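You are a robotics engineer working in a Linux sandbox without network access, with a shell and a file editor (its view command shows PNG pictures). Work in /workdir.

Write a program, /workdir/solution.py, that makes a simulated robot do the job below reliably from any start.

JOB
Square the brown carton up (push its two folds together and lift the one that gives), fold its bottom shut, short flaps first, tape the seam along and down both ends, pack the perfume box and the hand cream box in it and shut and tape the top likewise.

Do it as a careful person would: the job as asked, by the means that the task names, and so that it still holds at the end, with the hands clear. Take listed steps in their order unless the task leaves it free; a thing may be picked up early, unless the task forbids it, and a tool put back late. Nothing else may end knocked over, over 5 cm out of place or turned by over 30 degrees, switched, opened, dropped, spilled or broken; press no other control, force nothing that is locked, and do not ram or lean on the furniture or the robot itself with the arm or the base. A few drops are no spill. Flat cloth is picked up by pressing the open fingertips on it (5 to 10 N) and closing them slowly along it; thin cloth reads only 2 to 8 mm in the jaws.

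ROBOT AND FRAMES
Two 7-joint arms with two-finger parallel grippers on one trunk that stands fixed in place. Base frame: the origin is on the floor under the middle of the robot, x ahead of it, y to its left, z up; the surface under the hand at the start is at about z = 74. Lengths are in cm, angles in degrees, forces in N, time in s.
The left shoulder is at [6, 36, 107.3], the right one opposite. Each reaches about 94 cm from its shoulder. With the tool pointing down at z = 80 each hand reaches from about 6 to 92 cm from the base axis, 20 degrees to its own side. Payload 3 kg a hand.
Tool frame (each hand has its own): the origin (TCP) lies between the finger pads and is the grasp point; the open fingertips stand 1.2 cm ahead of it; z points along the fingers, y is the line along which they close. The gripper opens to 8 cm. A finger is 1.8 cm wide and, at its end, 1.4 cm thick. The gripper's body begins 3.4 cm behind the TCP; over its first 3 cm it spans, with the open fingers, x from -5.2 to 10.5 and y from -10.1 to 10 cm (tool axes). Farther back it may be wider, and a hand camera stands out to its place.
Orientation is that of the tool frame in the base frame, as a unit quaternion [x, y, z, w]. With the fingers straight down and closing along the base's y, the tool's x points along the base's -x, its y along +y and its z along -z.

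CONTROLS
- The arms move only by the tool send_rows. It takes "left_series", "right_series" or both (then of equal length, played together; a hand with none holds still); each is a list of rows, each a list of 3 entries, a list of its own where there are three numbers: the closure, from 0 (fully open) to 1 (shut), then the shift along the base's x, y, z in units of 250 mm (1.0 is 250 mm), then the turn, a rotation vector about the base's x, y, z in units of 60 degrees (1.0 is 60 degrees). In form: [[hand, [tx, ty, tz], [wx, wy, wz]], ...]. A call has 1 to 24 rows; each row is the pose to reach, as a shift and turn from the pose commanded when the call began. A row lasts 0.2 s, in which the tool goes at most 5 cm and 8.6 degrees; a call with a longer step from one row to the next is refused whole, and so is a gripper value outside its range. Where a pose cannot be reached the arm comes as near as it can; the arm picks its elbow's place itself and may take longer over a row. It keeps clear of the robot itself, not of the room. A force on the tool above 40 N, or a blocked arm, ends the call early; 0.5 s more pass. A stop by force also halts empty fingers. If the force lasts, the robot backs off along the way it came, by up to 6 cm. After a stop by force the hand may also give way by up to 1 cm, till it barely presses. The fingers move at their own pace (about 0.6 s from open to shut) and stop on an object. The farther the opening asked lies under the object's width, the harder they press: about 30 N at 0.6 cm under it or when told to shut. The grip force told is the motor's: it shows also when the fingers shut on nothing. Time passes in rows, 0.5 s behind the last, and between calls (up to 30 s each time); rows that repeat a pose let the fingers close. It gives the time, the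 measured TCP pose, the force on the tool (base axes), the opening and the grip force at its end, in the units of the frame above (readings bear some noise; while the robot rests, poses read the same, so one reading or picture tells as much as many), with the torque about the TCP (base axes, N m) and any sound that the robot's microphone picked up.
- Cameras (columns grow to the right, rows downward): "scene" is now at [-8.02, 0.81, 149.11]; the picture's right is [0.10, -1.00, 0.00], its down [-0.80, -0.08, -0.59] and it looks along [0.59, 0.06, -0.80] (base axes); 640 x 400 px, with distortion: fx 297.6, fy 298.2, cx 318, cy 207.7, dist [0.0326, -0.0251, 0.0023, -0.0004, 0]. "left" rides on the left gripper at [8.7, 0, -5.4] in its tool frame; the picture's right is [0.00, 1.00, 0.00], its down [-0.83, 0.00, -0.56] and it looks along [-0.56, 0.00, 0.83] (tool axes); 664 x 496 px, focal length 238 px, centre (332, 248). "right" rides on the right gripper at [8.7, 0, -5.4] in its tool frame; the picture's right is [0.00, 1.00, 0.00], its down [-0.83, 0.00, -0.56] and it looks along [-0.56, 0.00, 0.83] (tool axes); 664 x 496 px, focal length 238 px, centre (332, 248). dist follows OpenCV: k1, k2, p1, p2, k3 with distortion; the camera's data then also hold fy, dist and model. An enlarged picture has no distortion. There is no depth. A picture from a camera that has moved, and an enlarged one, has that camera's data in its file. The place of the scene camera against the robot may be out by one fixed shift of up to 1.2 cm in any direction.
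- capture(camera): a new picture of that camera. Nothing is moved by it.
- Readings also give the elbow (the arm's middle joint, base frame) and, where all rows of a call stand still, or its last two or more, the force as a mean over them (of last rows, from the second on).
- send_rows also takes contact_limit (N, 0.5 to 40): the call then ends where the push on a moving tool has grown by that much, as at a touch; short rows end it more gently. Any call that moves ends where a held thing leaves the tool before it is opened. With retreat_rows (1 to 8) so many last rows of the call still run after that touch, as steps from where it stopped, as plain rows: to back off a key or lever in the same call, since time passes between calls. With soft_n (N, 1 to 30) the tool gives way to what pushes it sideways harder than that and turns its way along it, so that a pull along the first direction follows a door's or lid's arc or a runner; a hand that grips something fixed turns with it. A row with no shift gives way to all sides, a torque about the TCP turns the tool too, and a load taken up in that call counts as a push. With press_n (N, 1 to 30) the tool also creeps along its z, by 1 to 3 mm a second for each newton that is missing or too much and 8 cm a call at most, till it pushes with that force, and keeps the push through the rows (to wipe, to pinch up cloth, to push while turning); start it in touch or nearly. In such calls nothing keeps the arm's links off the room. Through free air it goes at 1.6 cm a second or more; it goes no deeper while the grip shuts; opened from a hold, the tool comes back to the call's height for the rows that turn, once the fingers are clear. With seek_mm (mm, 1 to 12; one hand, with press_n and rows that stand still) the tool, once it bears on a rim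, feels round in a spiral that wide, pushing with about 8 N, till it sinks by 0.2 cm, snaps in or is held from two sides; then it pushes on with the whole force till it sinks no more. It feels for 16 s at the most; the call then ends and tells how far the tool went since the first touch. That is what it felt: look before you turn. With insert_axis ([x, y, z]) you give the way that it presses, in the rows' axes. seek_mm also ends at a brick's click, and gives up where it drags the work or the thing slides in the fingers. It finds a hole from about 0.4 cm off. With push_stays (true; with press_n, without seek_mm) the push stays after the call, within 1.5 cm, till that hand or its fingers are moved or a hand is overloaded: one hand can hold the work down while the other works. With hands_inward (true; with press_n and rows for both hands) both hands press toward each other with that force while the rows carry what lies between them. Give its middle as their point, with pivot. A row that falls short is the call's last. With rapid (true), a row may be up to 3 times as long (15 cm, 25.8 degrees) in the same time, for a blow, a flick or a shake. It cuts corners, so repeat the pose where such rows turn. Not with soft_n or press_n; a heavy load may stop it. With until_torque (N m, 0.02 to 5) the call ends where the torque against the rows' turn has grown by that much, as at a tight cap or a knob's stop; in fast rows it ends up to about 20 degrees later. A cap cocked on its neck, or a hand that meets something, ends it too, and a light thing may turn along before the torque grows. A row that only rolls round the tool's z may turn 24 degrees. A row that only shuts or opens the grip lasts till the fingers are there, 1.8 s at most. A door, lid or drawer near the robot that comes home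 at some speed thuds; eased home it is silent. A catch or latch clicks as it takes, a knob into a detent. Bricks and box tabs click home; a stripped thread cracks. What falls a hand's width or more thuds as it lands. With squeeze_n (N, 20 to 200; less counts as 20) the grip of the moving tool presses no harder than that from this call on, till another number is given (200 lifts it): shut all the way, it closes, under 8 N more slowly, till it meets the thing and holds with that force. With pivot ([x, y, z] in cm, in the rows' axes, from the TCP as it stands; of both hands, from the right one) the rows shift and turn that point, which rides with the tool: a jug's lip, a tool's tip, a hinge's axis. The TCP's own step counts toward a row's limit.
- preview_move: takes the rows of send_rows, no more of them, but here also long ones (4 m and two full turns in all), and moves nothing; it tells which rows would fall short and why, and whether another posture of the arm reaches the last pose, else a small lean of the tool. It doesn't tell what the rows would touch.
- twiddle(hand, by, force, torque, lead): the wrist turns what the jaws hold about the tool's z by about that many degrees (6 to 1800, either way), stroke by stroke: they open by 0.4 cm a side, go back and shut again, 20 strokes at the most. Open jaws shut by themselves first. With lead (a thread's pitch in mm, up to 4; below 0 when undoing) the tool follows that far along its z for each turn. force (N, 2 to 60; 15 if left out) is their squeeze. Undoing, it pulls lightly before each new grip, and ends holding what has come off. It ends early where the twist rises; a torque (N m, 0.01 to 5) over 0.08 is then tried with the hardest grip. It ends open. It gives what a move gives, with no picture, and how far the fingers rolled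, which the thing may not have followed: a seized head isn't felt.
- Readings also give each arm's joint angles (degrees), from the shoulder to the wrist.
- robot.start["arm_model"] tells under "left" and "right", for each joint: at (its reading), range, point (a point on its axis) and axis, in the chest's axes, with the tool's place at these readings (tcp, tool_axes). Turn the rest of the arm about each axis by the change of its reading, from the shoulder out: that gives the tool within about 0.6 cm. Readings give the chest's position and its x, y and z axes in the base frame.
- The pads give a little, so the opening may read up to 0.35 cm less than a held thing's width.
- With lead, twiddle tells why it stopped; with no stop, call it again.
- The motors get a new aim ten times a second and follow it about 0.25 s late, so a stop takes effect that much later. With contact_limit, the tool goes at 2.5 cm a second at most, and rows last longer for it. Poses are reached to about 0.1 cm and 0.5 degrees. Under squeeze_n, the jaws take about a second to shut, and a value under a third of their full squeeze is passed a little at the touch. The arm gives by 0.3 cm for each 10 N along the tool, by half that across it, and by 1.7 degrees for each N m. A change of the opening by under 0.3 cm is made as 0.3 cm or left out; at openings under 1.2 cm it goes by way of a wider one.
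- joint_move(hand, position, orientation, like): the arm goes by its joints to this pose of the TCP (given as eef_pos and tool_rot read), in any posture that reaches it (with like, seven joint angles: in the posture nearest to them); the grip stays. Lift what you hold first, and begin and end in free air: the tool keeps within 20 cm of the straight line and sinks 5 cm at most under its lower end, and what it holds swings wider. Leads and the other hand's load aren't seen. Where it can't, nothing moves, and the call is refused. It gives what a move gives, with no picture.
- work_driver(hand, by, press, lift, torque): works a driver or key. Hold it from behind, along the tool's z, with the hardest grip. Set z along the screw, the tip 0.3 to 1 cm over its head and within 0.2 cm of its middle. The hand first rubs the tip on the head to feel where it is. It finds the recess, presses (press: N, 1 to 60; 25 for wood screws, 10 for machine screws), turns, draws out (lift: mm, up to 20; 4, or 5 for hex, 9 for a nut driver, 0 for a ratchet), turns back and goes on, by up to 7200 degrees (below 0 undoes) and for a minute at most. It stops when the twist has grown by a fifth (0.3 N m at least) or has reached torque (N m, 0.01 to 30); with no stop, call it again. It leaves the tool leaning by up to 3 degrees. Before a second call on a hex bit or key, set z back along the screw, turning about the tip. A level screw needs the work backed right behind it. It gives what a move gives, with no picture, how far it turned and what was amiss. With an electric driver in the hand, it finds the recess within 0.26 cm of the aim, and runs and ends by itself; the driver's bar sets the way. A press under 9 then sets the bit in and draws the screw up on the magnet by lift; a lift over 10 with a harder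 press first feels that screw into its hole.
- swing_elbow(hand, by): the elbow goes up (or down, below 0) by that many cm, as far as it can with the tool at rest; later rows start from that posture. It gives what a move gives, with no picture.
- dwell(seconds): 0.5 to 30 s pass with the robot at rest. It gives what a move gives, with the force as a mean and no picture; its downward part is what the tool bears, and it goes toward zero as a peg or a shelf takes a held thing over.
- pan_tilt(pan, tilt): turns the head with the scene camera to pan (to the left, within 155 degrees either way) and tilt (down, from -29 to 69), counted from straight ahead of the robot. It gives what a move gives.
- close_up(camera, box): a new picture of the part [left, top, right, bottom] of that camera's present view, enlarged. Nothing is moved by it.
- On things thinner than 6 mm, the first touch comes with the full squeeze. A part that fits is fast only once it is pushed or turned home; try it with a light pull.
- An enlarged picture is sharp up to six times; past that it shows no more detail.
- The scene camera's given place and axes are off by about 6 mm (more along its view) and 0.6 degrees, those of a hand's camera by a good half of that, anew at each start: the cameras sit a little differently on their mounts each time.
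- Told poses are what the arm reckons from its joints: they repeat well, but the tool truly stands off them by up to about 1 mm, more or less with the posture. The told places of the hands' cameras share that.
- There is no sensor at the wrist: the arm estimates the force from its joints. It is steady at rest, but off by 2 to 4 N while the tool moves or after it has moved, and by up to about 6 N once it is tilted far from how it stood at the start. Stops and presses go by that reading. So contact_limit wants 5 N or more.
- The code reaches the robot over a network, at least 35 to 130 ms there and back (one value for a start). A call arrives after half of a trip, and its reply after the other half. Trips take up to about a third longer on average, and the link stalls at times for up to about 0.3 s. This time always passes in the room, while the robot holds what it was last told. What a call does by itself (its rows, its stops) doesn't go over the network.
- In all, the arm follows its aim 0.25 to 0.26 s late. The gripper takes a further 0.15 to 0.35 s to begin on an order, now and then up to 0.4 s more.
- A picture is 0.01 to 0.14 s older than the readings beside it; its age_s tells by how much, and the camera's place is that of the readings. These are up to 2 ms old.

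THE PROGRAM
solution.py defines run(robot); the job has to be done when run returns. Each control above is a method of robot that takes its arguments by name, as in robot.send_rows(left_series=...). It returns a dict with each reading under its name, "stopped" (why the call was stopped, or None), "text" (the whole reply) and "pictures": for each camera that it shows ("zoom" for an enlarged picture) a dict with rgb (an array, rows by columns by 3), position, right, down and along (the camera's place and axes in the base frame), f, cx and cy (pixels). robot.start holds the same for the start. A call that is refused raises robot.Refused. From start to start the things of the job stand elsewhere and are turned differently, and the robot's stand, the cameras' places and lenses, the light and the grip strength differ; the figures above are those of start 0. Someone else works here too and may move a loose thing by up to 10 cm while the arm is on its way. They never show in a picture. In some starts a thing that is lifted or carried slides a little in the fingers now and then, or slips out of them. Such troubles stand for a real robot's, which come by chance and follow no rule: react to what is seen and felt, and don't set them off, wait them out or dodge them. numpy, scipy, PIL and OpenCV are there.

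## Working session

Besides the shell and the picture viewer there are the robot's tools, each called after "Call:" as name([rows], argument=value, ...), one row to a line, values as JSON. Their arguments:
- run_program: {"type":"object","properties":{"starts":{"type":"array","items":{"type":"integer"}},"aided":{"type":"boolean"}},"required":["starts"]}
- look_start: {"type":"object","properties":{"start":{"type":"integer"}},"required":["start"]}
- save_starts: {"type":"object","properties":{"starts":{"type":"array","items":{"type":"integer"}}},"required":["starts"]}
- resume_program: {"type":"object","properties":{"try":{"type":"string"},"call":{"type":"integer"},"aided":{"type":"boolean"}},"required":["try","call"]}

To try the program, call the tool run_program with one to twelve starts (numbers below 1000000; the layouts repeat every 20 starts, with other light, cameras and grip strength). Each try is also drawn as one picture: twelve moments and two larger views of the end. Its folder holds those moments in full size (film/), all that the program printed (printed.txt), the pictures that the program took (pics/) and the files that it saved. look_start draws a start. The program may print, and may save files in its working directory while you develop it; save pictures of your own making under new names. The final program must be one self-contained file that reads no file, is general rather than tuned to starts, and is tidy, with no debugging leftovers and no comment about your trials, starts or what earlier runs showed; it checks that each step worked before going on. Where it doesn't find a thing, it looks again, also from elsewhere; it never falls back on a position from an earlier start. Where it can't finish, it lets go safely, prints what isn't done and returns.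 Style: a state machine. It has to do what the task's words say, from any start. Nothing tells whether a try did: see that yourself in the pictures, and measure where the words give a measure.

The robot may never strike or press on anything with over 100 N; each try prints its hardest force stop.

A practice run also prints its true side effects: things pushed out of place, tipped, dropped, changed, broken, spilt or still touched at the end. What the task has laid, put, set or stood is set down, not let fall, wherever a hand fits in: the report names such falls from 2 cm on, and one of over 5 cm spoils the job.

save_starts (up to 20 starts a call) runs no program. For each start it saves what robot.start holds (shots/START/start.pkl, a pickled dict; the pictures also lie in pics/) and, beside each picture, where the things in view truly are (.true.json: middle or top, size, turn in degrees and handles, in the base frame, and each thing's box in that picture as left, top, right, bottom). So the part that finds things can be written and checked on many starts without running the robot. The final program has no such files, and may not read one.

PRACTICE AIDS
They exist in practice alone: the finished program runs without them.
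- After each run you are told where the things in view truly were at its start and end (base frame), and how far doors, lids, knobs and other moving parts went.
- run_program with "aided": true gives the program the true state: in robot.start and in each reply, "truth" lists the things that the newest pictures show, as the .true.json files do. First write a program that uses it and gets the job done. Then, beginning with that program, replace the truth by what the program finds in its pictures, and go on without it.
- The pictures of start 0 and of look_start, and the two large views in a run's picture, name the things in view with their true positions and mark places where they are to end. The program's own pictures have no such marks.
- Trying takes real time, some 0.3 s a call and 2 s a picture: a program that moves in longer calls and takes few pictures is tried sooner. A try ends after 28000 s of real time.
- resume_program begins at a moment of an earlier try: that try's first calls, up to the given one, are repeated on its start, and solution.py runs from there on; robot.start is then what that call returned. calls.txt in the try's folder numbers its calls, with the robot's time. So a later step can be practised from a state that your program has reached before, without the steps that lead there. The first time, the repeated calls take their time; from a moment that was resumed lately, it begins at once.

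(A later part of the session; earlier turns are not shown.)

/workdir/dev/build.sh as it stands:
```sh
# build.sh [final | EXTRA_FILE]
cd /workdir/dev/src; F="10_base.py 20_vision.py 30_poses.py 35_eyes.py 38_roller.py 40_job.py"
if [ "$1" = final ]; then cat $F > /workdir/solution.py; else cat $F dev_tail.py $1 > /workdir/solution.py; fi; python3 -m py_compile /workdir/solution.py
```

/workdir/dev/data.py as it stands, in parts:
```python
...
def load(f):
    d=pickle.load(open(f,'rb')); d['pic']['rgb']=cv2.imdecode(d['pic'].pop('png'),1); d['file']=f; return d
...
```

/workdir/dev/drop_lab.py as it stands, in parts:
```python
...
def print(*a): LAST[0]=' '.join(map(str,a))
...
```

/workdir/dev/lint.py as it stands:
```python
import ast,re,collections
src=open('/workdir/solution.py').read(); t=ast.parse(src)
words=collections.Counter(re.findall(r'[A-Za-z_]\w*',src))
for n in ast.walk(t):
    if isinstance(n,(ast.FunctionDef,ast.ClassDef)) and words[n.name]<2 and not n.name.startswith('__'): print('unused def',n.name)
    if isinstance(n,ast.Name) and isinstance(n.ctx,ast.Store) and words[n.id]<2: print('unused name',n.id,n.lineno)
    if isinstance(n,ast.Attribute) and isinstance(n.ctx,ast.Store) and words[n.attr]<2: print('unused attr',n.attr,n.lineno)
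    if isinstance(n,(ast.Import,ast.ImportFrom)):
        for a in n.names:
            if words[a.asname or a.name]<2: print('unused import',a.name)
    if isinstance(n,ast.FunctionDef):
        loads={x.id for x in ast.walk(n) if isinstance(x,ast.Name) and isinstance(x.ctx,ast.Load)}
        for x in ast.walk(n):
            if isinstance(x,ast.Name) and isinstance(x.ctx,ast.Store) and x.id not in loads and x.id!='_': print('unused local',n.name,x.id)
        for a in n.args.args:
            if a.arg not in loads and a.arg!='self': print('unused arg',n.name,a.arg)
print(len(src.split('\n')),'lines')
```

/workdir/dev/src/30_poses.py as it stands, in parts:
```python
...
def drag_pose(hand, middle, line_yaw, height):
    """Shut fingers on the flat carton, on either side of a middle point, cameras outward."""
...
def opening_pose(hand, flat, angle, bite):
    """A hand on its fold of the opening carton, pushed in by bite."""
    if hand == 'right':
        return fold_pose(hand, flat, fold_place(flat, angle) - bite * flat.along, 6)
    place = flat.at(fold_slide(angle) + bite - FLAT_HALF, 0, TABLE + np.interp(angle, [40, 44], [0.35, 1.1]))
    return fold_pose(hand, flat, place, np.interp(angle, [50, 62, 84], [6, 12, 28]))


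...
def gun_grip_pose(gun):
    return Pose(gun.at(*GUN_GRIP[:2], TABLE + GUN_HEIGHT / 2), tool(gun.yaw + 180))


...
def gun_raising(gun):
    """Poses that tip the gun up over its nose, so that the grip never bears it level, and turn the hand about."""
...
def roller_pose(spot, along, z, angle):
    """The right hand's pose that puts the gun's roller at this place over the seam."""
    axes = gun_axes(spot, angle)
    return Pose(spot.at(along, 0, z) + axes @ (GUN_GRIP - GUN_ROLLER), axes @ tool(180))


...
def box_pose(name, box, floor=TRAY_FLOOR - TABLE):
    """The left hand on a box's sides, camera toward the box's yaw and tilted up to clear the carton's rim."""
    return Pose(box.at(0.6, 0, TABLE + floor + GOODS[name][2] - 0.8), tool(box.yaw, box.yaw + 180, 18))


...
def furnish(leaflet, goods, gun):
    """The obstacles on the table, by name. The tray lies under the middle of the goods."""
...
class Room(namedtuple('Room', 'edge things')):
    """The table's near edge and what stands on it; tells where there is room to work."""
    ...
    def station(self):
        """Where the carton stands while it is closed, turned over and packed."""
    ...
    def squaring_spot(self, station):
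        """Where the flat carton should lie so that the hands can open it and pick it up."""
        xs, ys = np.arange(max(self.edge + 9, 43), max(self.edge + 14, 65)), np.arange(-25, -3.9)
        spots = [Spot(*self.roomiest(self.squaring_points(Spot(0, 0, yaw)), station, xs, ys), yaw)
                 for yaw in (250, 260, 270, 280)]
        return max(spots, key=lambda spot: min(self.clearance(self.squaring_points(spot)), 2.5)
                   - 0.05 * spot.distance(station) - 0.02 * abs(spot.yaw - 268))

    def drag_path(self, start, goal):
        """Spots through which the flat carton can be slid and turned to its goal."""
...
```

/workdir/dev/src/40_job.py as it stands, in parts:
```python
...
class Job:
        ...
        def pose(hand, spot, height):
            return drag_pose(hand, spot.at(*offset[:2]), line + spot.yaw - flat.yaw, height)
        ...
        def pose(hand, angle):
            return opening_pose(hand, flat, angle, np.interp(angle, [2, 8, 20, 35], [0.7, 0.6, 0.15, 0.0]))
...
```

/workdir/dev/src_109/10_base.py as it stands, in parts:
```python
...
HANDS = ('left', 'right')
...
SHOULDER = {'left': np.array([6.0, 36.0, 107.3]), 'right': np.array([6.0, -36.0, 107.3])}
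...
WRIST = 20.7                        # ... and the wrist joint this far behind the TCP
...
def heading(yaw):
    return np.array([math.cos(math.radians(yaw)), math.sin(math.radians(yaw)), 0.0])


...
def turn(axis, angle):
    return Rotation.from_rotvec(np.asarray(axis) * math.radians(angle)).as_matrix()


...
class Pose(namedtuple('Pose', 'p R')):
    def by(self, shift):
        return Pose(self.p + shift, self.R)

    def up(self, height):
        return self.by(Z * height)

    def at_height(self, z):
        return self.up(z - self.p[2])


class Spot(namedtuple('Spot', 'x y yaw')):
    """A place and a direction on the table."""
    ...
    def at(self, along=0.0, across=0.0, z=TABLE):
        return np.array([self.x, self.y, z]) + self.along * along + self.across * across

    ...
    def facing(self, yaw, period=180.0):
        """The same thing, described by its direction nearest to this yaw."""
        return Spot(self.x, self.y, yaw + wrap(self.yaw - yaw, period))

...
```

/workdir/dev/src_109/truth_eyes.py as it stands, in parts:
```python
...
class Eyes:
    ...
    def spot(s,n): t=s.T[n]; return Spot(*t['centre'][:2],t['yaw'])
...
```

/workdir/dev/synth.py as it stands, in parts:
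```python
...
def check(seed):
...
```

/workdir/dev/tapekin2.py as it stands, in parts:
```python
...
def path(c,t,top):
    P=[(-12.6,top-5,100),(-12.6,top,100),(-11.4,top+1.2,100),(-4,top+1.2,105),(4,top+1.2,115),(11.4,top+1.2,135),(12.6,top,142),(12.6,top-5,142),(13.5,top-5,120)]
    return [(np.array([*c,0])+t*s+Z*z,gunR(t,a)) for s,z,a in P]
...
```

```bash
cd /workdir && cat > dev/synth2.py <<'EOF'
exec(open('/workdir/dev/synth.py').read().split("if __name__")[0])
L=pickle.load(open('/workdir/dev/lay.pk','rb')); make0=make
def ext(hand,pose):
    arm=pose.p-WRIST*pose.R[:,2]-SHOULDER[hand]; along=arm@pose.R[:,2]; return math.hypot(along,math.sqrt(arm@arm-along**2)-8.8)
def real(n):
    e,(lf,p,h,g,c)=L[n]; lf,p,h,g,c=(Spot(*v) for v in(lf,p,h,g,c)); room=Room(e,furnish(lf,{'perfume box':p,'hand cream box':h},g)); return room,lf,c,g,None
def reach(m):
    room,lf,flat,gun,tray=m; st=room.station(); goal=room.squaring_spot(st); ts=st._replace(yaw=np.interp(st.x,[56,65],[205,189]))
    side=lambda al,k,z=85:roller_pose(ts,FAR-al,z,100).by(k*ts.across)
    way=[side(-1.5,15),side(0,12.5),side(1.6,10.5),side(2.2,0),roller_pose(ts,FAR-1.3,75.6,90),roller_pose(ts,FAR-1,83.3,90),roller_pose(ts,FAR+1,94,98)]
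    f=flat.facing(goal.yaw,360); path=[s for s in room.drag_path(f,goal) if abs(s.yaw-f.yaw)<72]; line=270-(path[-1].yaw-f.yaw)/2; off=turn(Z,-f.yaw)@heading(line-90)*4
    return dict(open=max(ext(h,opening_pose(h,goal,a,0)) for h in HANDS for a in (2,84)),way=max(ext('right',w) for w in way),raising=max(ext('right',w) for w in gun_raising(gun)+[gun_grip_pose(gun).up(28)]),
      drag=max(ext(h,drag_pose(h,s.at(*off[:2]),line+s.yaw-f.yaw,z)) for h in HANDS for s in path for z in(1,22)),
      box=max(ext('left',box_pose(n,o[0].spot.facing(75)).at_height(z)) for n,o in room.things.items() if 'box' in n for z in (77.5,101)))
for n in (1,2,11,3,15,18):
    make=real; print(n,'tape %.1f'%check(n)[2]['tape'],{k:round(float(v),1) for k,v in reach(real(n)).items()})
R=pickle.load(open('/workdir/dev/synth.pk','rb'))
for s,e,o in [r for r in R if r[2]['reach']<0 or r[2]['reach2']<0][:22]:
    m=make0(s); print(s,'e%.0f tray %.0f,%.0f flat %.0f,%.0f,%.0f gun %.0f,%.0f'%(e,*m[4][:2],*m[2],*m[3][:2]),{k:round(float(v),1) for k,v in reach(m).items() if v>69.5})
EOF
python3 dev/synth2.py
```

```text
1 tape 13.7 {'open': 56.6, 'way': 69.8, 'raising': 64.4, 'drag': 64.2, 'box': 63.3}
2 tape 6.7 {'open': 51.6, 'way': 68.1, 'raising': 61.3, 'drag': 62.2, 'box': 66.4}
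11 tape 15.2 {'open': 51.6, 'way': 68.1, 'raising': 53.2, 'drag': 58.8, 'box': 58.1}
3 tape 1.3 {'open': 43.9, 'way': 68.2, 'raising': 43.6, 'drag': 43.4, 'box': 41.2}
15 tape 2.5 {'open': 39.6, 'way': 68.2, 'raising': 38.3, 'drag': 47.5, 'box': 53.8}
18 tape 2.2 {'open': 49.9, 'way': 68.0, 'raising': 48.1, 'drag': 49.3, 'box': 50.8}
9 e50 tray 78,17 flat 76,-20,267 gun 74,-55 {'way': 70.3, 'raising': 69.7, 'box': 75.8}
11 e51 tray 80,21 flat 75,-18,314 gun 70,-55 {'way': 70.6, 'box': 75.6}
12 e50 tray 73,21 flat 75,-20,12 gun 70,-45 {'way': 70.1, 'box': 70.1}
17 e46 tray 76,25 flat 65,-12,272 gun 64,-51 {'box': 71.8}
24 e46 tray 79,25 flat 72,-8,336 gun 70,-46 {'box': 73.2}
27 e50 tray 83,20 flat 74,-22,332 gun 73,-53 {'way': 70.5, 'raising': 69.9, 'box': 73.3}
40 e50 tray 70,18 flat 76,-13,325 gun 71,-47 {'way': 70.3}
41 e45 tray 76,21 flat 70,-20,334 gun 67,-47 {'box': 72.8}
50 e51 tray 71,21 flat 75,-21,308 gun 72,-54 {'way': 70.5}
55 e31 tray 49,17 flat 54,-15,290 gun 55,-43 {}
63 e50 tray 69,22 flat 67,-23,264 gun 74,-54 {'way': 70.2}
64 e49 tray 65,24 flat 78,-17,337 gun 71,-54 {'way': 70.0}
68 e51 tray 86,20 flat 75,-19,246 gun 72,-53 {'way': 70.6, 'box': 82.6}
75 e50 tray 83,21 flat 79,-20,292 gun 70,-51 {'way': 70.3, 'box': 70.1}
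81 e50 tray 72,28 flat 81,-15,244 gun 70,-54 {'way': 70.2, 'drag': 69.5}
83 e51 tray 84,25 flat 82,-17,261 gun 73,-48 {'way': 70.6, 'drag': 69.9, 'box': 72.7}
93 e51 tray 83,25 flat 78,-17,340 gun 73,-48 {'way': 70.7}
103 e51 tray 85,26 flat 75,-21,298 gun 72,-51 {'way': 70.7, 'box': 80.9}
112 e51 tray 75,25 flat 70,-13,70 gun 72,-56 {'way': 70.6}
133 e50 tray 83,25 flat 75,-16,91 gun 69,-56 {'way': 70.2, 'box': 76.7}
134 e50 tray 81,24 flat 76,-12,262 gun 71,-43 {'way': 70.4, 'box': 76.1}
142 e49 tray 71,26 flat 72,-10,273 gun 72,-53 {'way': 70.1}
```

```bash
cd /workdir && bash dev/build.sh final && python3 dev/lint.py && awk 'length>120' solution.py; grep -nE "open\(|pickle|truth|import os" solution.py; rm -rf dev/src_114; cp -r dev/src dev/src_114; cp solution.py dev/final_114.py
```

```text
1741 lines
```

Call:
run_program(starts=[216,217,201,203,215,219])

```text
start 216: the program ran to its end; ended at 727 s after 320 calls; force stops 0; side effects: none; picture: runs/114_start216/film.png
truly, at the start (base frame, cm): brown carton middle [52.7, -12.6, 74.2], turned -44.0 degrees; perfume box middle [49.8, 27.6, 76.4], turned -162.0 degrees; brown carton inside top [49.8, -15.6, 81.8], turned -44.0 degrees; hand cream box middle [54.0, 16.4, 76.2], turned -157.0 degrees; brown carton back wall middle [63.5, -23.0, 75.1], turned to 178.0 degrees (shut 90.0, open 0.0); brown carton back top flap middle [69.5, -16.7, 75.1], turned to 0.0 degrees (shut 90.0, open 0.0); brown carton back bottom flap middle [57.5, -29.2, 75.1], turned to 0.0 degrees (shut 90.0, open 0.0); wooden tray middle [51.9, 22.0, 74.6], turned -69.0 degrees; brown carton front top flap middle [58.7, -6.3, 74.2], turned to 0.0 degrees (shut 90.0, open 0.0); brown carton front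 bottom flap middle [46.7, -18.8, 74.2], turned to 0.0 degrees (shut 90.0, open 0.0); brown carton left wall middle [50.2, -10.1, 74.8], turned to 2.0 degrees (shut 90.0, open 0.0); brown carton left top flap middle [55.9, -4.2, 74.8], turned to 0.0 degrees (shut 90.0, open 0.0); brown carton left bottom flap middle [44.5, -16.1, 74.8], turned to 0.0 degrees (shut 90.0, open 0.0); red tape gun middle [55.6, -51.2, 76.9], turned -7.0 degrees; carton leaflet middle [96.1, -16.6, 87.3], turned -93.0 degrees
truly, at the end (base frame, cm): brown carton middle [52.2, -6.3, 79.0], turned 25.0 degrees; wooden tray middle [51.9, 22.0, 74.6], turned -69.0 degrees; red tape gun middle [56.3, -51.4, 76.9], turned -8.0 degrees; brown carton left top flap middle [48.8, -16.3, 83.2], turned to 93.8 degrees (shut 90.0, open 0.0); brown carton back top flap middle [57.3, -16.7, 83.8], turned to 90.5 degrees (shut 90.0, open 0.0); brown carton left wall middle [45.4, -17.9, 79.0], turned to 88.8 degrees (shut 90.0, open 0.0); brown carton back wall middle [58.9, -20.2, 79.0], turned to 91.2 degrees (shut 90.0, open 0.0); brown carton front top flap middle [53.8, -9.8, 83.8], turned to 90.5 degrees (shut 90.0, open 0.0)
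truly, parts that move: brown carton back wall turns from 90 (shut) to 0 (open) degrees: 178 at the start, 46 to 178 on the way, 91.2 at the end; brown carton back top flap turns from 90 (shut) to 0 (open) degrees: 0 at the start, -93.6 to 90.5 on the way, 90.5 at the end; brown carton back bottom flap turns from 90 (shut) to 0 (open) degrees: 0 at the start, 0 to 90.6 on the way, 90 at the end; brown carton front top flap turns from 90 (shut) to 0 (open) degrees: 0 at the start, -92.7 to 90.5 on the way, 90.5 at the end; brown carton front bottom flap turns from 90 (shut) to 0 (open) degrees: 0 at the start, 0 to 90.5 on the way, 90 at the end; brown carton left wall turns from 90 (shut) to 0 (open) degrees: 2 at the start, 2 to 134 on the way, 88.8 at the end; brown carton left top flap turns from 90 (shut) to 0 (open) degrees: 0 at the start, 0 to 156.6 on the way, 93.8 at the end; brown carton left bottom flap turns from 90 (shut) to 0 (open) degrees: 0 at the start, 0 to 155.4 on the way, 90.2 at the end
The carton is packed and taped.

start 217: the program ran to its end; ended at 703 s after 324 calls; force stops 0; side effects: none; picture: runs/114_start217/film.png
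truly, at the start (base frame, cm): brown carton middle [54.5, -4.9, 74.2], turned -72.0 degrees; perfume box middle [55.3, 22.3, 76.4], turned -49.0 degrees; brown carton inside top [50.5, -6.2, 81.8], turned -72.0 degrees; hand cream box middle [64.0, 30.5, 76.2], turned -44.0 degrees; wooden tray middle [59.7, 26.4, 74.6], turned 43.0 degrees; brown carton back top flap middle [67.3, -16.6, 75.1], turned to 0.0 degrees (shut 90.0, open 0.0); brown carton back wall middle [59.0, -19.2, 75.1], turned to 178.0 degrees (shut 90.0, open 0.0); brown carton back bottom flap middle [50.8, -21.8, 75.1], turned to 0.0 degrees (shut 90.0, open 0.0); carton leaflet middle [90.8, -17.3, 87.3], turned -95.0 degrees; brown carton front top flap middle [62.7, -2.3, 74.2], turned to 0.0 degrees (shut 90.0, open 0.0); brown carton left top flap middle [61.3, 0.9, 74.8], turned to 0.0 degrees (shut 90.0, open 0.0); brown carton left wall middle [53.4, -1.6, 74.8], turned to 2.0 degrees (shut 90.0, open 0.0); brown carton front bottom flap middle [46.3, -7.5, 74.2], turned to 0.0 degrees (shut 90.0, open 0.0); brown carton left bottom flap middle [45.6, -4.1, 74.8], turned to 0.0 degrees (shut 90.0, open 0.0); red tape gun middle [49.5, -48.6, 76.9], turned -5.0 degrees
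truly, at the end (base frame, cm): brown carton middle [52.3, -5.2, 79.0], turned 25.0 degrees; red tape gun middle [50.1, -48.6, 76.9], turned -5.0 degrees; wooden tray middle [59.7, 26.4, 74.6], turned 43.0 degrees; brown carton left top flap middle [48.9, -15.2, 83.2], turned to 93.6 degrees (shut 90.0, open 0.0); brown carton back top flap middle [57.3, -15.6, 83.8], turned to 90.5 degrees (shut 90.0, open 0.0); brown carton left wall middle [45.5, -16.8, 79.0], turned to 89.2 degrees (shut 90.0, open 0.0); brown carton back wall middle [58.9, -19.0, 79.0], turned to 90.8 degrees (shut 90.0, open 0.0); brown carton front top flap middle [53.9, -8.6, 83.8], turned to 90.5 degrees (shut 90.0, open 0.0)
truly, parts that move: brown carton back top flap turns from 90 (shut) to 0 (open) degrees: 0 at the start, -93.2 to 90.5 on the way, 90.5 at the end; brown carton back wall turns from 90 (shut) to 0 (open) degrees: 178 at the start, 46.3 to 178 on the way, 90.8 at the end; brown carton back bottom flap turns from 90 (shut) to 0 (open) degrees: 0 at the start, 0 to 90.6 on the way, 90 at the end; brown carton front top flap turns from 90 (shut) to 0 (open) degrees: 0 at the start, -94.2 to 90.5 on the way, 90.5 at the end; brown carton left top flap turns from 90 (shut) to 0 (open) degrees: 0 at the start, 0 to 156.2 on the way, 93.6 at the end; brown carton left wall turns from 90 (shut) to 0 (open) degrees: 2 at the start, 2 to 133.7 on the way, 89.2 at the end; brown carton front bottom flap turns from 90 (shut) to 0 (open) degrees: 0 at the start, 0 to 90.5 on the way, 90 at the end; brown carton left bottom flap turns from 90 (shut) to 0 (open) degrees: 0 at the start, 0 to 155.6 on the way, 90.3 at the end
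The carton is packed and taped.

start 201: the program ran to its end; ended at 833 s after 393 calls; force stops 0; side effects: none; picture: runs/114_start201/film.png
truly, at the start (base frame, cm): brown carton middle [70.1, -10.1, 74.2], turned -70.0 degrees; perfume box middle [77.6, 17.5, 76.4], turned 36.0 degrees; brown carton inside top [66.1, -11.5, 81.8], turned -70.0 degrees; hand cream box middle [70.1, 26.9, 76.2], turned 41.0 degrees; brown carton front bottom flap middle [62.0, -13.0, 74.2], turned to 0.0 degrees (shut 90.0, open 0.0); brown carton left bottom flap middle [61.1, -9.5, 74.8], turned to 0.0 degrees (shut 90.0, open 0.0); brown carton back bottom flap middle [67.0, -27.1, 75.1], turned to 0.0 degrees (shut 90.0, open 0.0); brown carton left wall middle [68.9, -6.8, 74.8], turned to 2.0 degrees (shut 90.0, open 0.0); brown carton back wall middle [75.1, -24.2, 75.1], turned to 178.0 degrees (shut 90.0, open 0.0); brown carton left top flap middle [76.7, -4.0, 74.8], turned to 0.0 degrees (shut 90.0, open 0.0); brown carton front top flap middle [78.2, -7.2, 74.2], turned to 0.0 degrees (shut 90.0, open 0.0); brown carton back top flap middle [83.2, -21.3, 75.1], turned to 0.0 degrees (shut 90.0, open 0.0); red tape gun middle [72.1, -49.6, 76.9], turned -13.0 degrees
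truly, at the end (base frame, cm): brown carton middle [56.9, -7.9, 79.0], turned 19.0 degrees; brown carton left top flap middle [52.5, -17.6, 83.2], turned to 93.5 degrees (shut 90.0, open 0.0); brown carton back top flap middle [60.7, -18.8, 83.8], turned to 90.4 degrees (shut 90.0, open 0.0); brown carton left wall middle [48.9, -18.9, 79.0], turned to 90.3 degrees (shut 90.0, open 0.0); brown carton back wall middle [62.0, -22.4, 79.0], turned to 89.7 degrees (shut 90.0, open 0.0); brown carton front top flap middle [58.2, -11.5, 83.8], turned to 90.4 degrees (shut 90.0, open 0.0); red tape gun middle [72.0, -50.3, 76.9], turned -13.0 degrees
truly, parts that move: brown carton front bottom flap turns from 90 (shut) to 0 (open) degrees: 0 at the start, 0 to 90.5 on the way, 90 at the end; brown carton left bottom flap turns from 90 (shut) to 0 (open) degrees: 0 at the start, 0 to 155.7 on the way, 90.4 at the end; brown carton back bottom flap turns from 90 (shut) to 0 (open) degrees: 0 at the start, 0 to 90.5 on the way, 90 at the end; brown carton left wall turns from 90 (shut) to 0 (open) degrees: 2 at the start, 2 to 135 on the way, 90.3 at the end; brown carton back wall turns from 90 (shut) to 0 (open) degrees: 178 at the start, 45 to 178 on the way, 89.7 at the end; brown carton left top flap turns from 90 (shut) to 0 (open) degrees: 0 at the start, 0 to 156.4 on the way, 93.5 at the end; brown carton front top flap turns from 90 (shut) to 0 (open) degrees: 0 at the start, -93.8 to 90.5 on the way, 90.4 at the end; brown carton back top flap turns from 90 (shut) to 0 (open) degrees: 0 at the start, -94.3 to 90.5 on the way, 90.4 at the end
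return_gun: stopped in row 9 (right hand): the held thing left the tool; the commanded pose is now the measured one
take_gun: stopped in row 12 (right hand): the held thing left the tool; the commanded pose is now the measured one
The carton is packed and taped.

start 203: the program ran to its end; ended at 692 s after 319 calls; force stops 0; side effects: none; picture: runs/114_start203/film.png
truly, at the start (base frame, cm): brown carton middle [45.5, -8.5, 74.2], turned -90.0 degrees; perfume box middle [49.5, 28.8, 76.4], turned -154.0 degrees; brown carton inside top [41.2, -8.5, 81.8], turned -90.0 degrees; hand cream box middle [55.3, 18.2, 76.2], turned -149.0 degrees; wooden tray middle [52.4, 23.5, 74.6], turned -61.0 degrees; carton leaflet middle [85.5, -16.0, 87.3], turned -90.0 degrees; brown carton back top flap middle [54.1, -23.5, 75.1], turned to 0.0 degrees (shut 90.0, open 0.0); brown carton left wall middle [45.5, -5.0, 74.8], turned to 2.0 degrees (shut 90.0, open 0.0); brown carton left top flap middle [53.7, -5.0, 74.8], turned to 0.0 degrees (shut 90.0, open 0.0); brown carton left bottom flap middle [37.2, -5.0, 74.8], turned to 0.0 degrees (shut 90.0, open 0.0); brown carton front top flap middle [54.1, -8.5, 74.2], turned to 0.0 degrees (shut 90.0, open 0.0); brown carton back wall middle [45.5, -23.5, 75.1], turned to 178.0 degrees (shut 90.0, open 0.0); brown carton front bottom flap middle [36.8, -8.5, 74.2], turned to 0.0 degrees (shut 90.0, open 0.0); red tape gun middle [47.6, -46.9, 76.9], turned 0.0 degrees; brown carton back bottom flap middle [36.8, -23.5, 75.1], turned to 0.0 degrees (shut 90.0, open 0.0)
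truly, at the end (base frame, cm): brown carton middle [52.3, -5.8, 79.0], turned 25.0 degrees; red tape gun middle [48.0, -47.5, 76.9], turned -1.0 degrees; wooden tray middle [52.4, 23.5, 74.6], turned -61.0 degrees; brown carton left top flap middle [49.0, -15.8, 83.1], turned to 94.1 degrees (shut 90.0, open 0.0); brown carton back top flap middle [57.4, -16.2, 83.8], turned to 90.5 degrees (shut 90.0, open 0.0); brown carton left wall middle [45.6, -17.5, 79.0], turned to 89.1 degrees (shut 90.0, open 0.0); brown carton back wall middle [59.0, -19.6, 79.0], turned to 90.9 degrees (shut 90.0, open 0.0); brown carton front top flap middle [53.9, -9.3, 83.8], turned to 90.5 degrees (shut 90.0, open 0.0)
truly, parts that move: brown carton back top flap turns from 90 (shut) to 0 (open) degrees: 0 at the start, -94.1 to 90.5 on the way, 90.5 at the end; brown carton left wall turns from 90 (shut) to 0 (open) degrees: 2 at the start, 2 to 134.4 on the way, 89.1 at the end; brown carton left top flap turns from 90 (shut) to 0 (open) degrees: 0 at the start, 0 to 157.1 on the way, 94.1 at the end; brown carton left bottom flap turns from 90 (shut) to 0 (open) degrees: 0 at the start, 0 to 156.4 on the way, 90.7 at the end; brown carton front top flap turns from 90 (shut) to 0 (open) degrees: 0 at the start, -94 to 90.5 on the way, 90.5 at the end; brown carton back wall turns from 90 (shut) to 0 (open) degrees: 178 at the start, 45.6 to 178 on the way, 90.9 at the end; brown carton front bottom flap turns from 90 (shut) to 0 (open) degrees: 0 at the start, 0 to 90.5 on the way, 90.1 at the end; brown carton back bottom flap turns from 90 (shut) to 0 (open) degrees: 0 at the start, 0 to 90.6 on the way, 90.1 at the end
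The carton is packed and taped.

start 215: the program ran to its end; ended at 813 s after 389 calls; force stops 1, the hardest at 40 N; side effects: none; picture: runs/114_start215/film.png
truly, at the start (base frame, cm): brown carton middle [49.0, 0.1, 74.2], turned 3.0 degrees; perfume box middle [65.0, 25.0, 76.4], turned 89.0 degrees; brown carton inside top [49.2, -4.1, 81.8], turned 3.0 degrees; hand cream box middle [53.0, 24.7, 76.2], turned 93.0 degrees; wooden tray middle [59.0, 24.8, 74.6], turned -179.0 degrees; brown carton back bottom flap middle [64.4, -7.9, 75.1], turned to 0.0 degrees (shut 90.0, open 0.0); brown carton front bottom flap middle [49.4, -8.6, 74.2], turned to 0.0 degrees (shut 90.0, open 0.0); brown carton left bottom flap middle [45.9, -8.3, 74.8], turned to 0.0 degrees (shut 90.0, open 0.0); brown carton back wall middle [64.0, 0.8, 75.1], turned to 178.0 degrees (shut 90.0, open 0.0); brown carton left wall middle [45.5, -0.1, 74.8], turned to 2.0 degrees (shut 90.0, open 0.0); brown carton back top flap middle [63.6, 9.4, 75.1], turned to 0.0 degrees (shut 90.0, open 0.0); carton leaflet middle [85.7, -20.1, 87.3], turned -97.0 degrees; brown carton right top flap middle [67.1, 9.2, 74.4], turned to -0.0 degrees (shut 90.0, open 0.0); brown carton front top flap middle [48.6, 8.7, 74.2], turned to 0.0 degrees (shut 90.0, open 0.0); brown carton left top flap middle [45.1, 8.1, 74.8], turned to 0.0 degrees (shut 90.0, open 0.0); red tape gun middle [44.9, -42.4, 76.9], turned -11.0 degrees
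truly, at the end (base frame, cm): brown carton middle [52.9, -2.0, 79.0], turned 25.0 degrees; red tape gun middle [44.2, -42.2, 76.9], turned -21.0 degrees; wooden tray middle [59.0, 24.8, 74.6], turned -179.0 degrees; brown carton left top flap middle [49.3, -12.3, 83.2], turned to 93.1 degrees (shut 90.0, open 0.0); brown carton front top flap middle [54.5, -5.4, 83.8], turned to 90.4 degrees (shut 90.0, open 0.0); brown carton back top flap middle [57.3, -12.6, 83.8], turned to 90.4 degrees (shut 90.0, open 0.0); brown carton left wall middle [45.8, -13.8, 79.0], turned to 92.0 degrees (shut 90.0, open 0.0); brown carton back wall middle [58.9, -16.1, 79.0], turned to 88.0 degrees (shut 90.0, open 0.0)
truly, parts that move: brown carton back bottom flap turns from 90 (shut) to 0 (open) degrees: 0 at the start, 0 to 90.4 on the way, 90 at the end; brown carton front bottom flap turns from 90 (shut) to 0 (open) degrees: 0 at the start, 0 to 90.5 on the way, 90 at the end; brown carton left bottom flap turns from 90 (shut) to 0 (open) degrees: 0 at the start, 0 to 155.7 on the way, 90.2 at the end; brown carton back wall turns from 90 (shut) to 0 (open) degrees: 178 at the start, 45 to 178 on the way, 88 at the end; brown carton left wall turns from 90 (shut) to 0 (open) degrees: 2 at the start, 2 to 135 on the way, 92 at the end; brown carton back top flap turns from 90 (shut) to 0 (open) degrees: 0 at the start, -94.6 to 90.4 on the way, 90.4 at the end; brown carton right top flap turns from 90 (shut) to 0 (open) degrees: -0 at the start, -0 to 154.9 on the way, 92.6 at the end; brown carton front top flap turns from 90 (shut) to 0 (open) degrees: 0 at the start, -94.6 to 90.4 on the way, 90.4 at the end
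return_gun: stopped in row 7 (right hand): the held thing left the tool; the commanded pose is now the measured one
fetch_gun: stopped in row 3 (right hand): the force on the tool passed its limit at 40 N (the readings are from after the stop); the commanded pose is now the measured one
The carton is packed and taped.

start 219: the program ran to its end; ended at 693 s after 322 calls; force stops 0; side effects: none; picture: runs/114_start219/film.png
truly, at the start (base frame, cm): brown carton middle [52.6, -14.5, 74.2], turned -71.0 degrees; perfume box middle [53.5, 26.1, 76.4], turned -136.0 degrees; brown carton inside top [48.6, -15.8, 81.8], turned -71.0 degrees; hand cream box middle [62.2, 17.8, 76.2], turned -131.0 degrees; brown carton back bottom flap middle [49.3, -31.5, 75.1], turned to 0.0 degrees (shut 90.0, open 0.0); brown carton front bottom flap middle [44.4, -17.3, 74.2], turned to 0.0 degrees (shut 90.0, open 0.0); brown carton left bottom flap middle [43.7, -13.8, 74.8], turned to 0.0 degrees (shut 90.0, open 0.0); brown carton back wall middle [57.5, -28.6, 75.1], turned to 178.0 degrees (shut 90.0, open 0.0); brown carton left wall middle [51.5, -11.1, 74.8], turned to 2.0 degrees (shut 90.0, open 0.0); brown carton back top flap middle [65.7, -25.8, 75.1], turned to 0.0 degrees (shut 90.0, open 0.0); wooden tray middle [57.8, 21.9, 74.6], turned -43.0 degrees; brown carton front top flap middle [60.8, -11.6, 74.2], turned to 0.0 degrees (shut 90.0, open 0.0); brown carton left top flap middle [59.3, -8.5, 74.8], turned to 0.0 degrees (shut 90.0, open 0.0); red tape gun middle [50.8, -52.8, 76.9], turned -13.0 degrees
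truly, at the end (base frame, cm): brown carton middle [52.2, -3.4, 79.0], turned 26.0 degrees; red tape gun middle [51.2, -52.5, 76.9], turned -13.0 degrees; wooden tray middle [57.8, 21.9, 74.6], turned -43.0 degrees; brown carton left top flap middle [48.8, -13.6, 83.2], turned to 93.2 degrees (shut 90.0, open 0.0); brown carton back top flap middle [56.9, -13.9, 83.8], turned to 90.4 degrees (shut 90.0, open 0.0); brown carton left wall middle [45.3, -15.2, 79.0], turned to 91.2 degrees (shut 90.0, open 0.0); brown carton front top flap middle [53.9, -6.8, 83.8], turned to 90.4 degrees (shut 90.0, open 0.0); brown carton back wall middle [58.6, -17.4, 79.0], turned to 88.8 degrees (shut 90.0, open 0.0)
truly, parts that move: brown carton back bottom flap turns from 90 (shut) to 0 (open) degrees: 0 at the start, 0 to 90.5 on the way, 90 at the end; brown carton front bottom flap turns from 90 (shut) to 0 (open) degrees: 0 at the start, 0 to 90.5 on the way, 90 at the end; brown carton left bottom flap turns from 90 (shut) to 0 (open) degrees: 0 at the start, 0 to 155.4 on the way, 90.2 at the end; brown carton back wall turns from 90 (shut) to 0 (open) degrees: 178 at the start, 45 to 178 on the way, 88.8 at the end; brown carton left wall turns from 90 (shut) to 0 (open) degrees: 2 at the start, 2 to 135 on the way, 91.2 at the end; brown carton back top flap turns from 90 (shut) to 0 (open) degrees: 0 at the start, -93.5 to 90.5 on the way, 90.4 at the end; brown carton front top flap turns from 90 (shut) to 0 (open) degrees: 0 at the start, -93.4 to 90.4 on the way, 90.4 at the end; brown carton left top flap turns from 90 (shut) to 0 (open) degrees: 0 at the start, 0 to 155.7 on the way, 93.2 at the end
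The carton is packed and taped.
```

```bash
cd /workdir; cmp solution.py dev/final_114.py && echo same; ls runs | tail -8; ls runs/114_start216; ls runs/114_start216/pics | wc -l; ls runs/114_start216/pics | tail -40; cat dev/data.py | head -80
```

```text
same
112_start12
113_start134
114_start201
114_start203
114_start215
114_start216
114_start217
114_start219
calls.txt
film
film.png
pics
printed.txt
solution.py
184
266_left.json
266_left.png
271_zoom.json
271_zoom.png
272_left.json
272_left.png
273_right.json
273_right.png
283_zoom.json
283_zoom.png
284_left.json
284_left.png
285_right.json
285_right.png
298_zoom.json
298_zoom.png
299_left.json
299_left.png
300_right.json
300_right.png
301_zoom.json
301_zoom.png
302_left.json
302_left.png
303_right.json
303_right.png
305_right.json
305_right.png
346_right.json
346_right.png
355_right.json
355_right.png
359_zoom.json
359_zoom.png
360_left.json
360_left.png
361_right.json
361_right.png
364_right.json
364_right.png
import pickle,glob,cv2,numpy as np,os
def load(f):
    d=pickle.load(open(f,'rb')); d['pic']['rgb']=cv2.imdecode(d['pic'].pop('png'),1); d['file']=f; return d
def files(pat,runs='05[4-9]*|0[6-9]*|1*'):
    return sorted(f for r in runs.split('|') for f in glob.glob('/workdir/runs/%s/*%s.pkl'%(r,pat)))
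def short(f): return f.split('/')[-2].replace('_start','s')+'/'+os.path.basename(f)[:2]
def sheet(ims,cols,W,out='/workdir/dev/a.png',names=None,gamma=0.75):
    o=[]
    for k,im in enumerate(ims):
        if im.ndim==2: im=np.dstack([im]*3)
        im=cv2.resize(im,(W,int(im.shape[0]*W/im.shape[1])),interpolation=cv2.INTER_AREA)
        im=((im/255.)**gamma*255).astype('uint8')
        if names: cv2.putText(im,names[k],(2,11),0,.4,(255,255,0),1)
        o.append(im)
    H=max(i.shape[0] for i in o); M=np.zeros((H*((len(o)+cols-1)//cols),W*cols,3),'uint8')
    for k,i in enumerate(o): M[k//cols*H:k//cols*H+i.shape[0],k%cols*W:k%cols*W+W]=i
    cv2.imwrite(out,M[...,::-1])
def draw(v,solids,rgb,col=(0,255,0)):
    im=rgb.copy(); c,_=cv2.findContours(v.silhouette(solids),cv2.RETR_LIST,cv2.CHAIN_APPROX_NONE); cv2.drawContours(im,c,-1,col,1); return im
```

```bash
cd /workdir; cat dev/tails.py; cat dev/t15.py; cat runs/114_start215/printed.txt; tail -30 runs/114_start216/calls.txt
```

```text
import sys; sys.path.insert(0,'/workdir/dev')
from data import *
ims=[];names=[]
for r in sys.argv[1:]:
  for d in sorted(glob.glob('/workdir/runs/'+r)):
    al=sorted(glob.glob(d+'/*.pkl'))
    for i,f in enumerate(al):
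        if f.endswith('right.pkl') and ('check_tape' in f or 'probe' in f and i==len(al)-1):
            z=[g for g in al[:i] if g.endswith('zoom.pkl')][-1]; im=load(z)['pic']['rgb']; h,w=im.shape[:2]; k=min(h,w)*0.33
            ims+=[cv2.resize(im[int(h/2-k*.8):int(h/2+k*1.0),int(w/2-k):int(w/2+k)],(200,180)),cv2.resize(load(f)['pic']['rgb'][190:390,225:445],(200,180))]; names+=[d[-11:].replace('start','')+' '+os.path.basename(f)[:3],'']
sheet(ims,min(len(ims),8),150 if len(ims)>4 else 250,names=names,gamma=.65)
exec(open('/workdir/dev/carton_all.py').read())
for r in sys.argv[1:]:
  for d in sorted(glob.glob('/workdir/runs/'+r)):
    out=[]
    for f in sorted(glob.glob(d+'/*check_tape_right.pkl'),key=num):
        sts=[s for s in sorted(glob.glob(d+'/S*.st'),key=num) if num(s)>=num(f)]
        if not sts: continue
        st=pickle.load(open(sts[0],'rb')); c=Spot(*st['carton']); stance=st['stage'][0]
        if stance not in MIDDLE_HEIGHT: continue
        h=load(f); v=View(h['pic'],st['eyes'][0]['right']); top=TABLE+MIDDLE_HEIGHT[stance]+SHUT_END
        shifts=np.arange(-1.5,1.51,.05)
        L=np.array([np.nanmean(v.sample(v.light,np.array([c.at(-HALF_LENGTH+s,a,top) for a in np.arange(-1.5,1.6,.25)]))) for s in shifts])
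        k=np.argmax(L[4:]-L[:-4])+2; s=shifts[k]
        def length(c):
            m=v.mask('tape'); ds=np.arange(.5,10,.1)
            q=np.array([np.mean(v.sample(m,np.array([c.at(-HALF_LENGTH,a,top-z) for a in(-.5,0,.5)]))==1) for z in ds]); return .5+.1*q.sum()
        t=true_carton(h['truth'],stance)
        out.append('%s s%5.2f c%.2f len %.1f -> %.1f'%(stance[:3],s,(L[4:]-L[:-4]).max(),length(c),length(c.moved(s))))
    print(d[-12:],' | '.join(out))
return_gun: stopped in row 7 (right hand): the held thing left the tool; the commanded pose is now the measured one
fetch_gun: stopped in row 3 (right hand): the force on the tool passed its limit at 40 N (the readings are from after the stop); the commanded pose is now the measured one
The carton is packed and taped.
291 666.2 s send_rows
292 667.4 s send_rows
293 668.6 s send_rows
294 669.9 s send_rows
295 672.9 s send_rows
296 675.7 s send_rows
297 677.7 s send_rows
298 679.6 s send_rows
299 681.0 s send_rows
300 682.8 s send_rows
301 682.9 s capture
302 685.1 s send_rows
303 693.9 s send_rows
304 697.4 s send_rows
305 698.6 s send_rows
306 701.0 s send_rows
307 702.2 s send_rows
308 705.0 s send_rows
309 705.1 s capture
310 707.8 s send_rows
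311 709.6 s joint_move
312 711.0 s joint_move
313 711.1 s close_up
314 711.3 s capture
315 711.4 s capture
316 717.6 s send_rows
317 720.4 s send_rows
318 720.5 s capture
319 722.5 s send_rows
320 727.2 s joint_move
```

```bash
cd /workdir; ls runs/114_start216/pics | grep png | tr '\n' ' '; echo; ls runs/114_start216/film; grep -n "def check_tape" -A48 solution.py
```

```text
000_left.png 000_right.png 000_scene.png 005_zoom.png 006_left.png 007_right.png 008_zoom.png 009_left.png 010_right.png 011_zoom.png 012_zoom.png 013_left.png 014_right.png 015_zoom.png 016_zoom.png 017_left.png 018_right.png 019_zoom.png 021_left.png 022_right.png 023_zoom.png 026_left.png 027_right.png 033_left.png 034_right.png 038_left.png 039_right.png 061_zoom.png 062_left.png 063_right.png 077_zoom.png 078_left.png 079_right.png 091_zoom.png 092_left.png 093_right.png 108_zoom.png 109_left.png 110_right.png 111_zoom.png 112_left.png 113_right.png 116_right.png 158_right.png 167_right.png 171_zoom.png 173_left.png 174_right.png 177_right.png 191_zoom.png 192_left.png 193_right.png 204_zoom.png 205_left.png 206_right.png 219_zoom.png 220_left.png 221_right.png 222_zoom.png 223_left.png 224_right.png 225_zoom.png 228_left.png 241_left.png 245_zoom.png 246_left.png 247_right.png 248_zoom.png 249_left.png 250_right.png 251_zoom.png 254_left.png 266_left.png 271_zoom.png 272_left.png 273_right.png 283_zoom.png 284_left.png 285_right.png 298_zoom.png 299_left.png 300_right.png 301_zoom.png 302_left.png 303_right.png 305_right.png 346_right.png 355_right.png 359_zoom.png 360_left.png 361_right.png 364_right.png 
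00_0s.png
01_32s.png
02_67s.png
03_101s.png
04_131s.png
05_169s.png
06_229s.png
07_289s.png
08_362s.png
09_456s.png
10_601s.png
11_727s.png
1292:    def check_tape(self):
1293-        """Look at the seam and the near wall from the head, and at the far wall from the right hand."""
1294-        if self.views[0].share('tape', seam_points(self.carton, self.top)) < 0.8:
1295-            return self.take_gun
1296-        end = 'bottom' if self.stage.stance == 'bottom up' else 'top'
1297-        self.done.add('shut its ' + end)
1298-        self.arms.closure['right'] = 0.0
1299-        lookout = Pose(self.carton.at(-HALF_LENGTH - 4.5, 0, self.top + 5), tool(self.carton.yaw - 180))
1300-        self.arms.move('right', [lookout.at_height(106), lookout])
1301-        behind = self.eyes.take('right')
1302-        self.arms.park('right')
1303-        near = self.views[0].share('tape', tail_points(self.carton, self.top, 1))
1304-        far = behind.share('tape', tail_points(by_far_edge(behind, self.carton, self.top), self.top, -1))
1305-        if min(near, far) > 0.8:
1306-            self.done.add('tape its ' + end)
1307-        elif self.visits['return_gun', self.stage.stance] < 3:
1308-            print('the tape on the %s does not reach down both ends' % end)
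1309-            return self.take_gun
1310-        return self.turn_onto_end if end == 'bottom' else self.report
1311-
1312-    # ---- opening the flat carton
1313-
1314-    def place_flat(self):
1315-        """Press on the flat carton with both hands and slide it toward where it can be opened."""
1316-        arms, room = self.arms, self.room
1317-        goal = room.squaring_spot(self.station)
1318-        flat = self.carton = self.carton.facing(goal.yaw, 360)
1319-        if flat.near(goal, 2.5, 5) and room.clearance(room.squaring_points(flat)) > min(
1320-                1.0, room.clearance(room.squaring_points(goal)) - 0.7):
1321-            return self.square
1322-        path = [spot for spot in room.drag_path(flat, goal) if abs(spot.yaw - flat.yaw) < 72]
1323-        line = 270 - (path[-1].yaw - flat.yaw) / 2
1324-        offset = turn(Z, -flat.yaw) @ heading(line - 90) * 4
1325-
1326-        def pose(hand, spot, height):
1327-            return drag_pose(hand, spot.at(*offset[:2]), line + spot.yaw - flat.yaw, height)
1328-        arms.closure = dict.fromkeys(HANDS, 1.0)
1329-        arms.both(pose, [(flat, 22), (flat, 9)])
1330-        if not self.look_at_flat(flat).near(flat, 2, 5):
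1331-            return self.place_flat
1332-        arms.both(pose, [(flat, 1.9)], step=1)
1333-        arms.both(pose, [(flat, 1.3)], step=0.3, hold=6, press_n=7)
1334-        sunk = {hand: pose(hand, flat, 0).p[2] - arms.aim[hand].p[2] for hand in HANDS}
1335-        arms.both(lambda hand, spot: pose(hand, spot, -sunk[hand]), [(spot,) for spot in path],
1336-                  step=1.2, hold=1, press_n=7)
1337-        self.expect(path[-1])
1338-        arms.both(pose, [(path[-1], 9)])
1339-        self.look_at_flat(path[-1])
1340-        return self.place_flat
```

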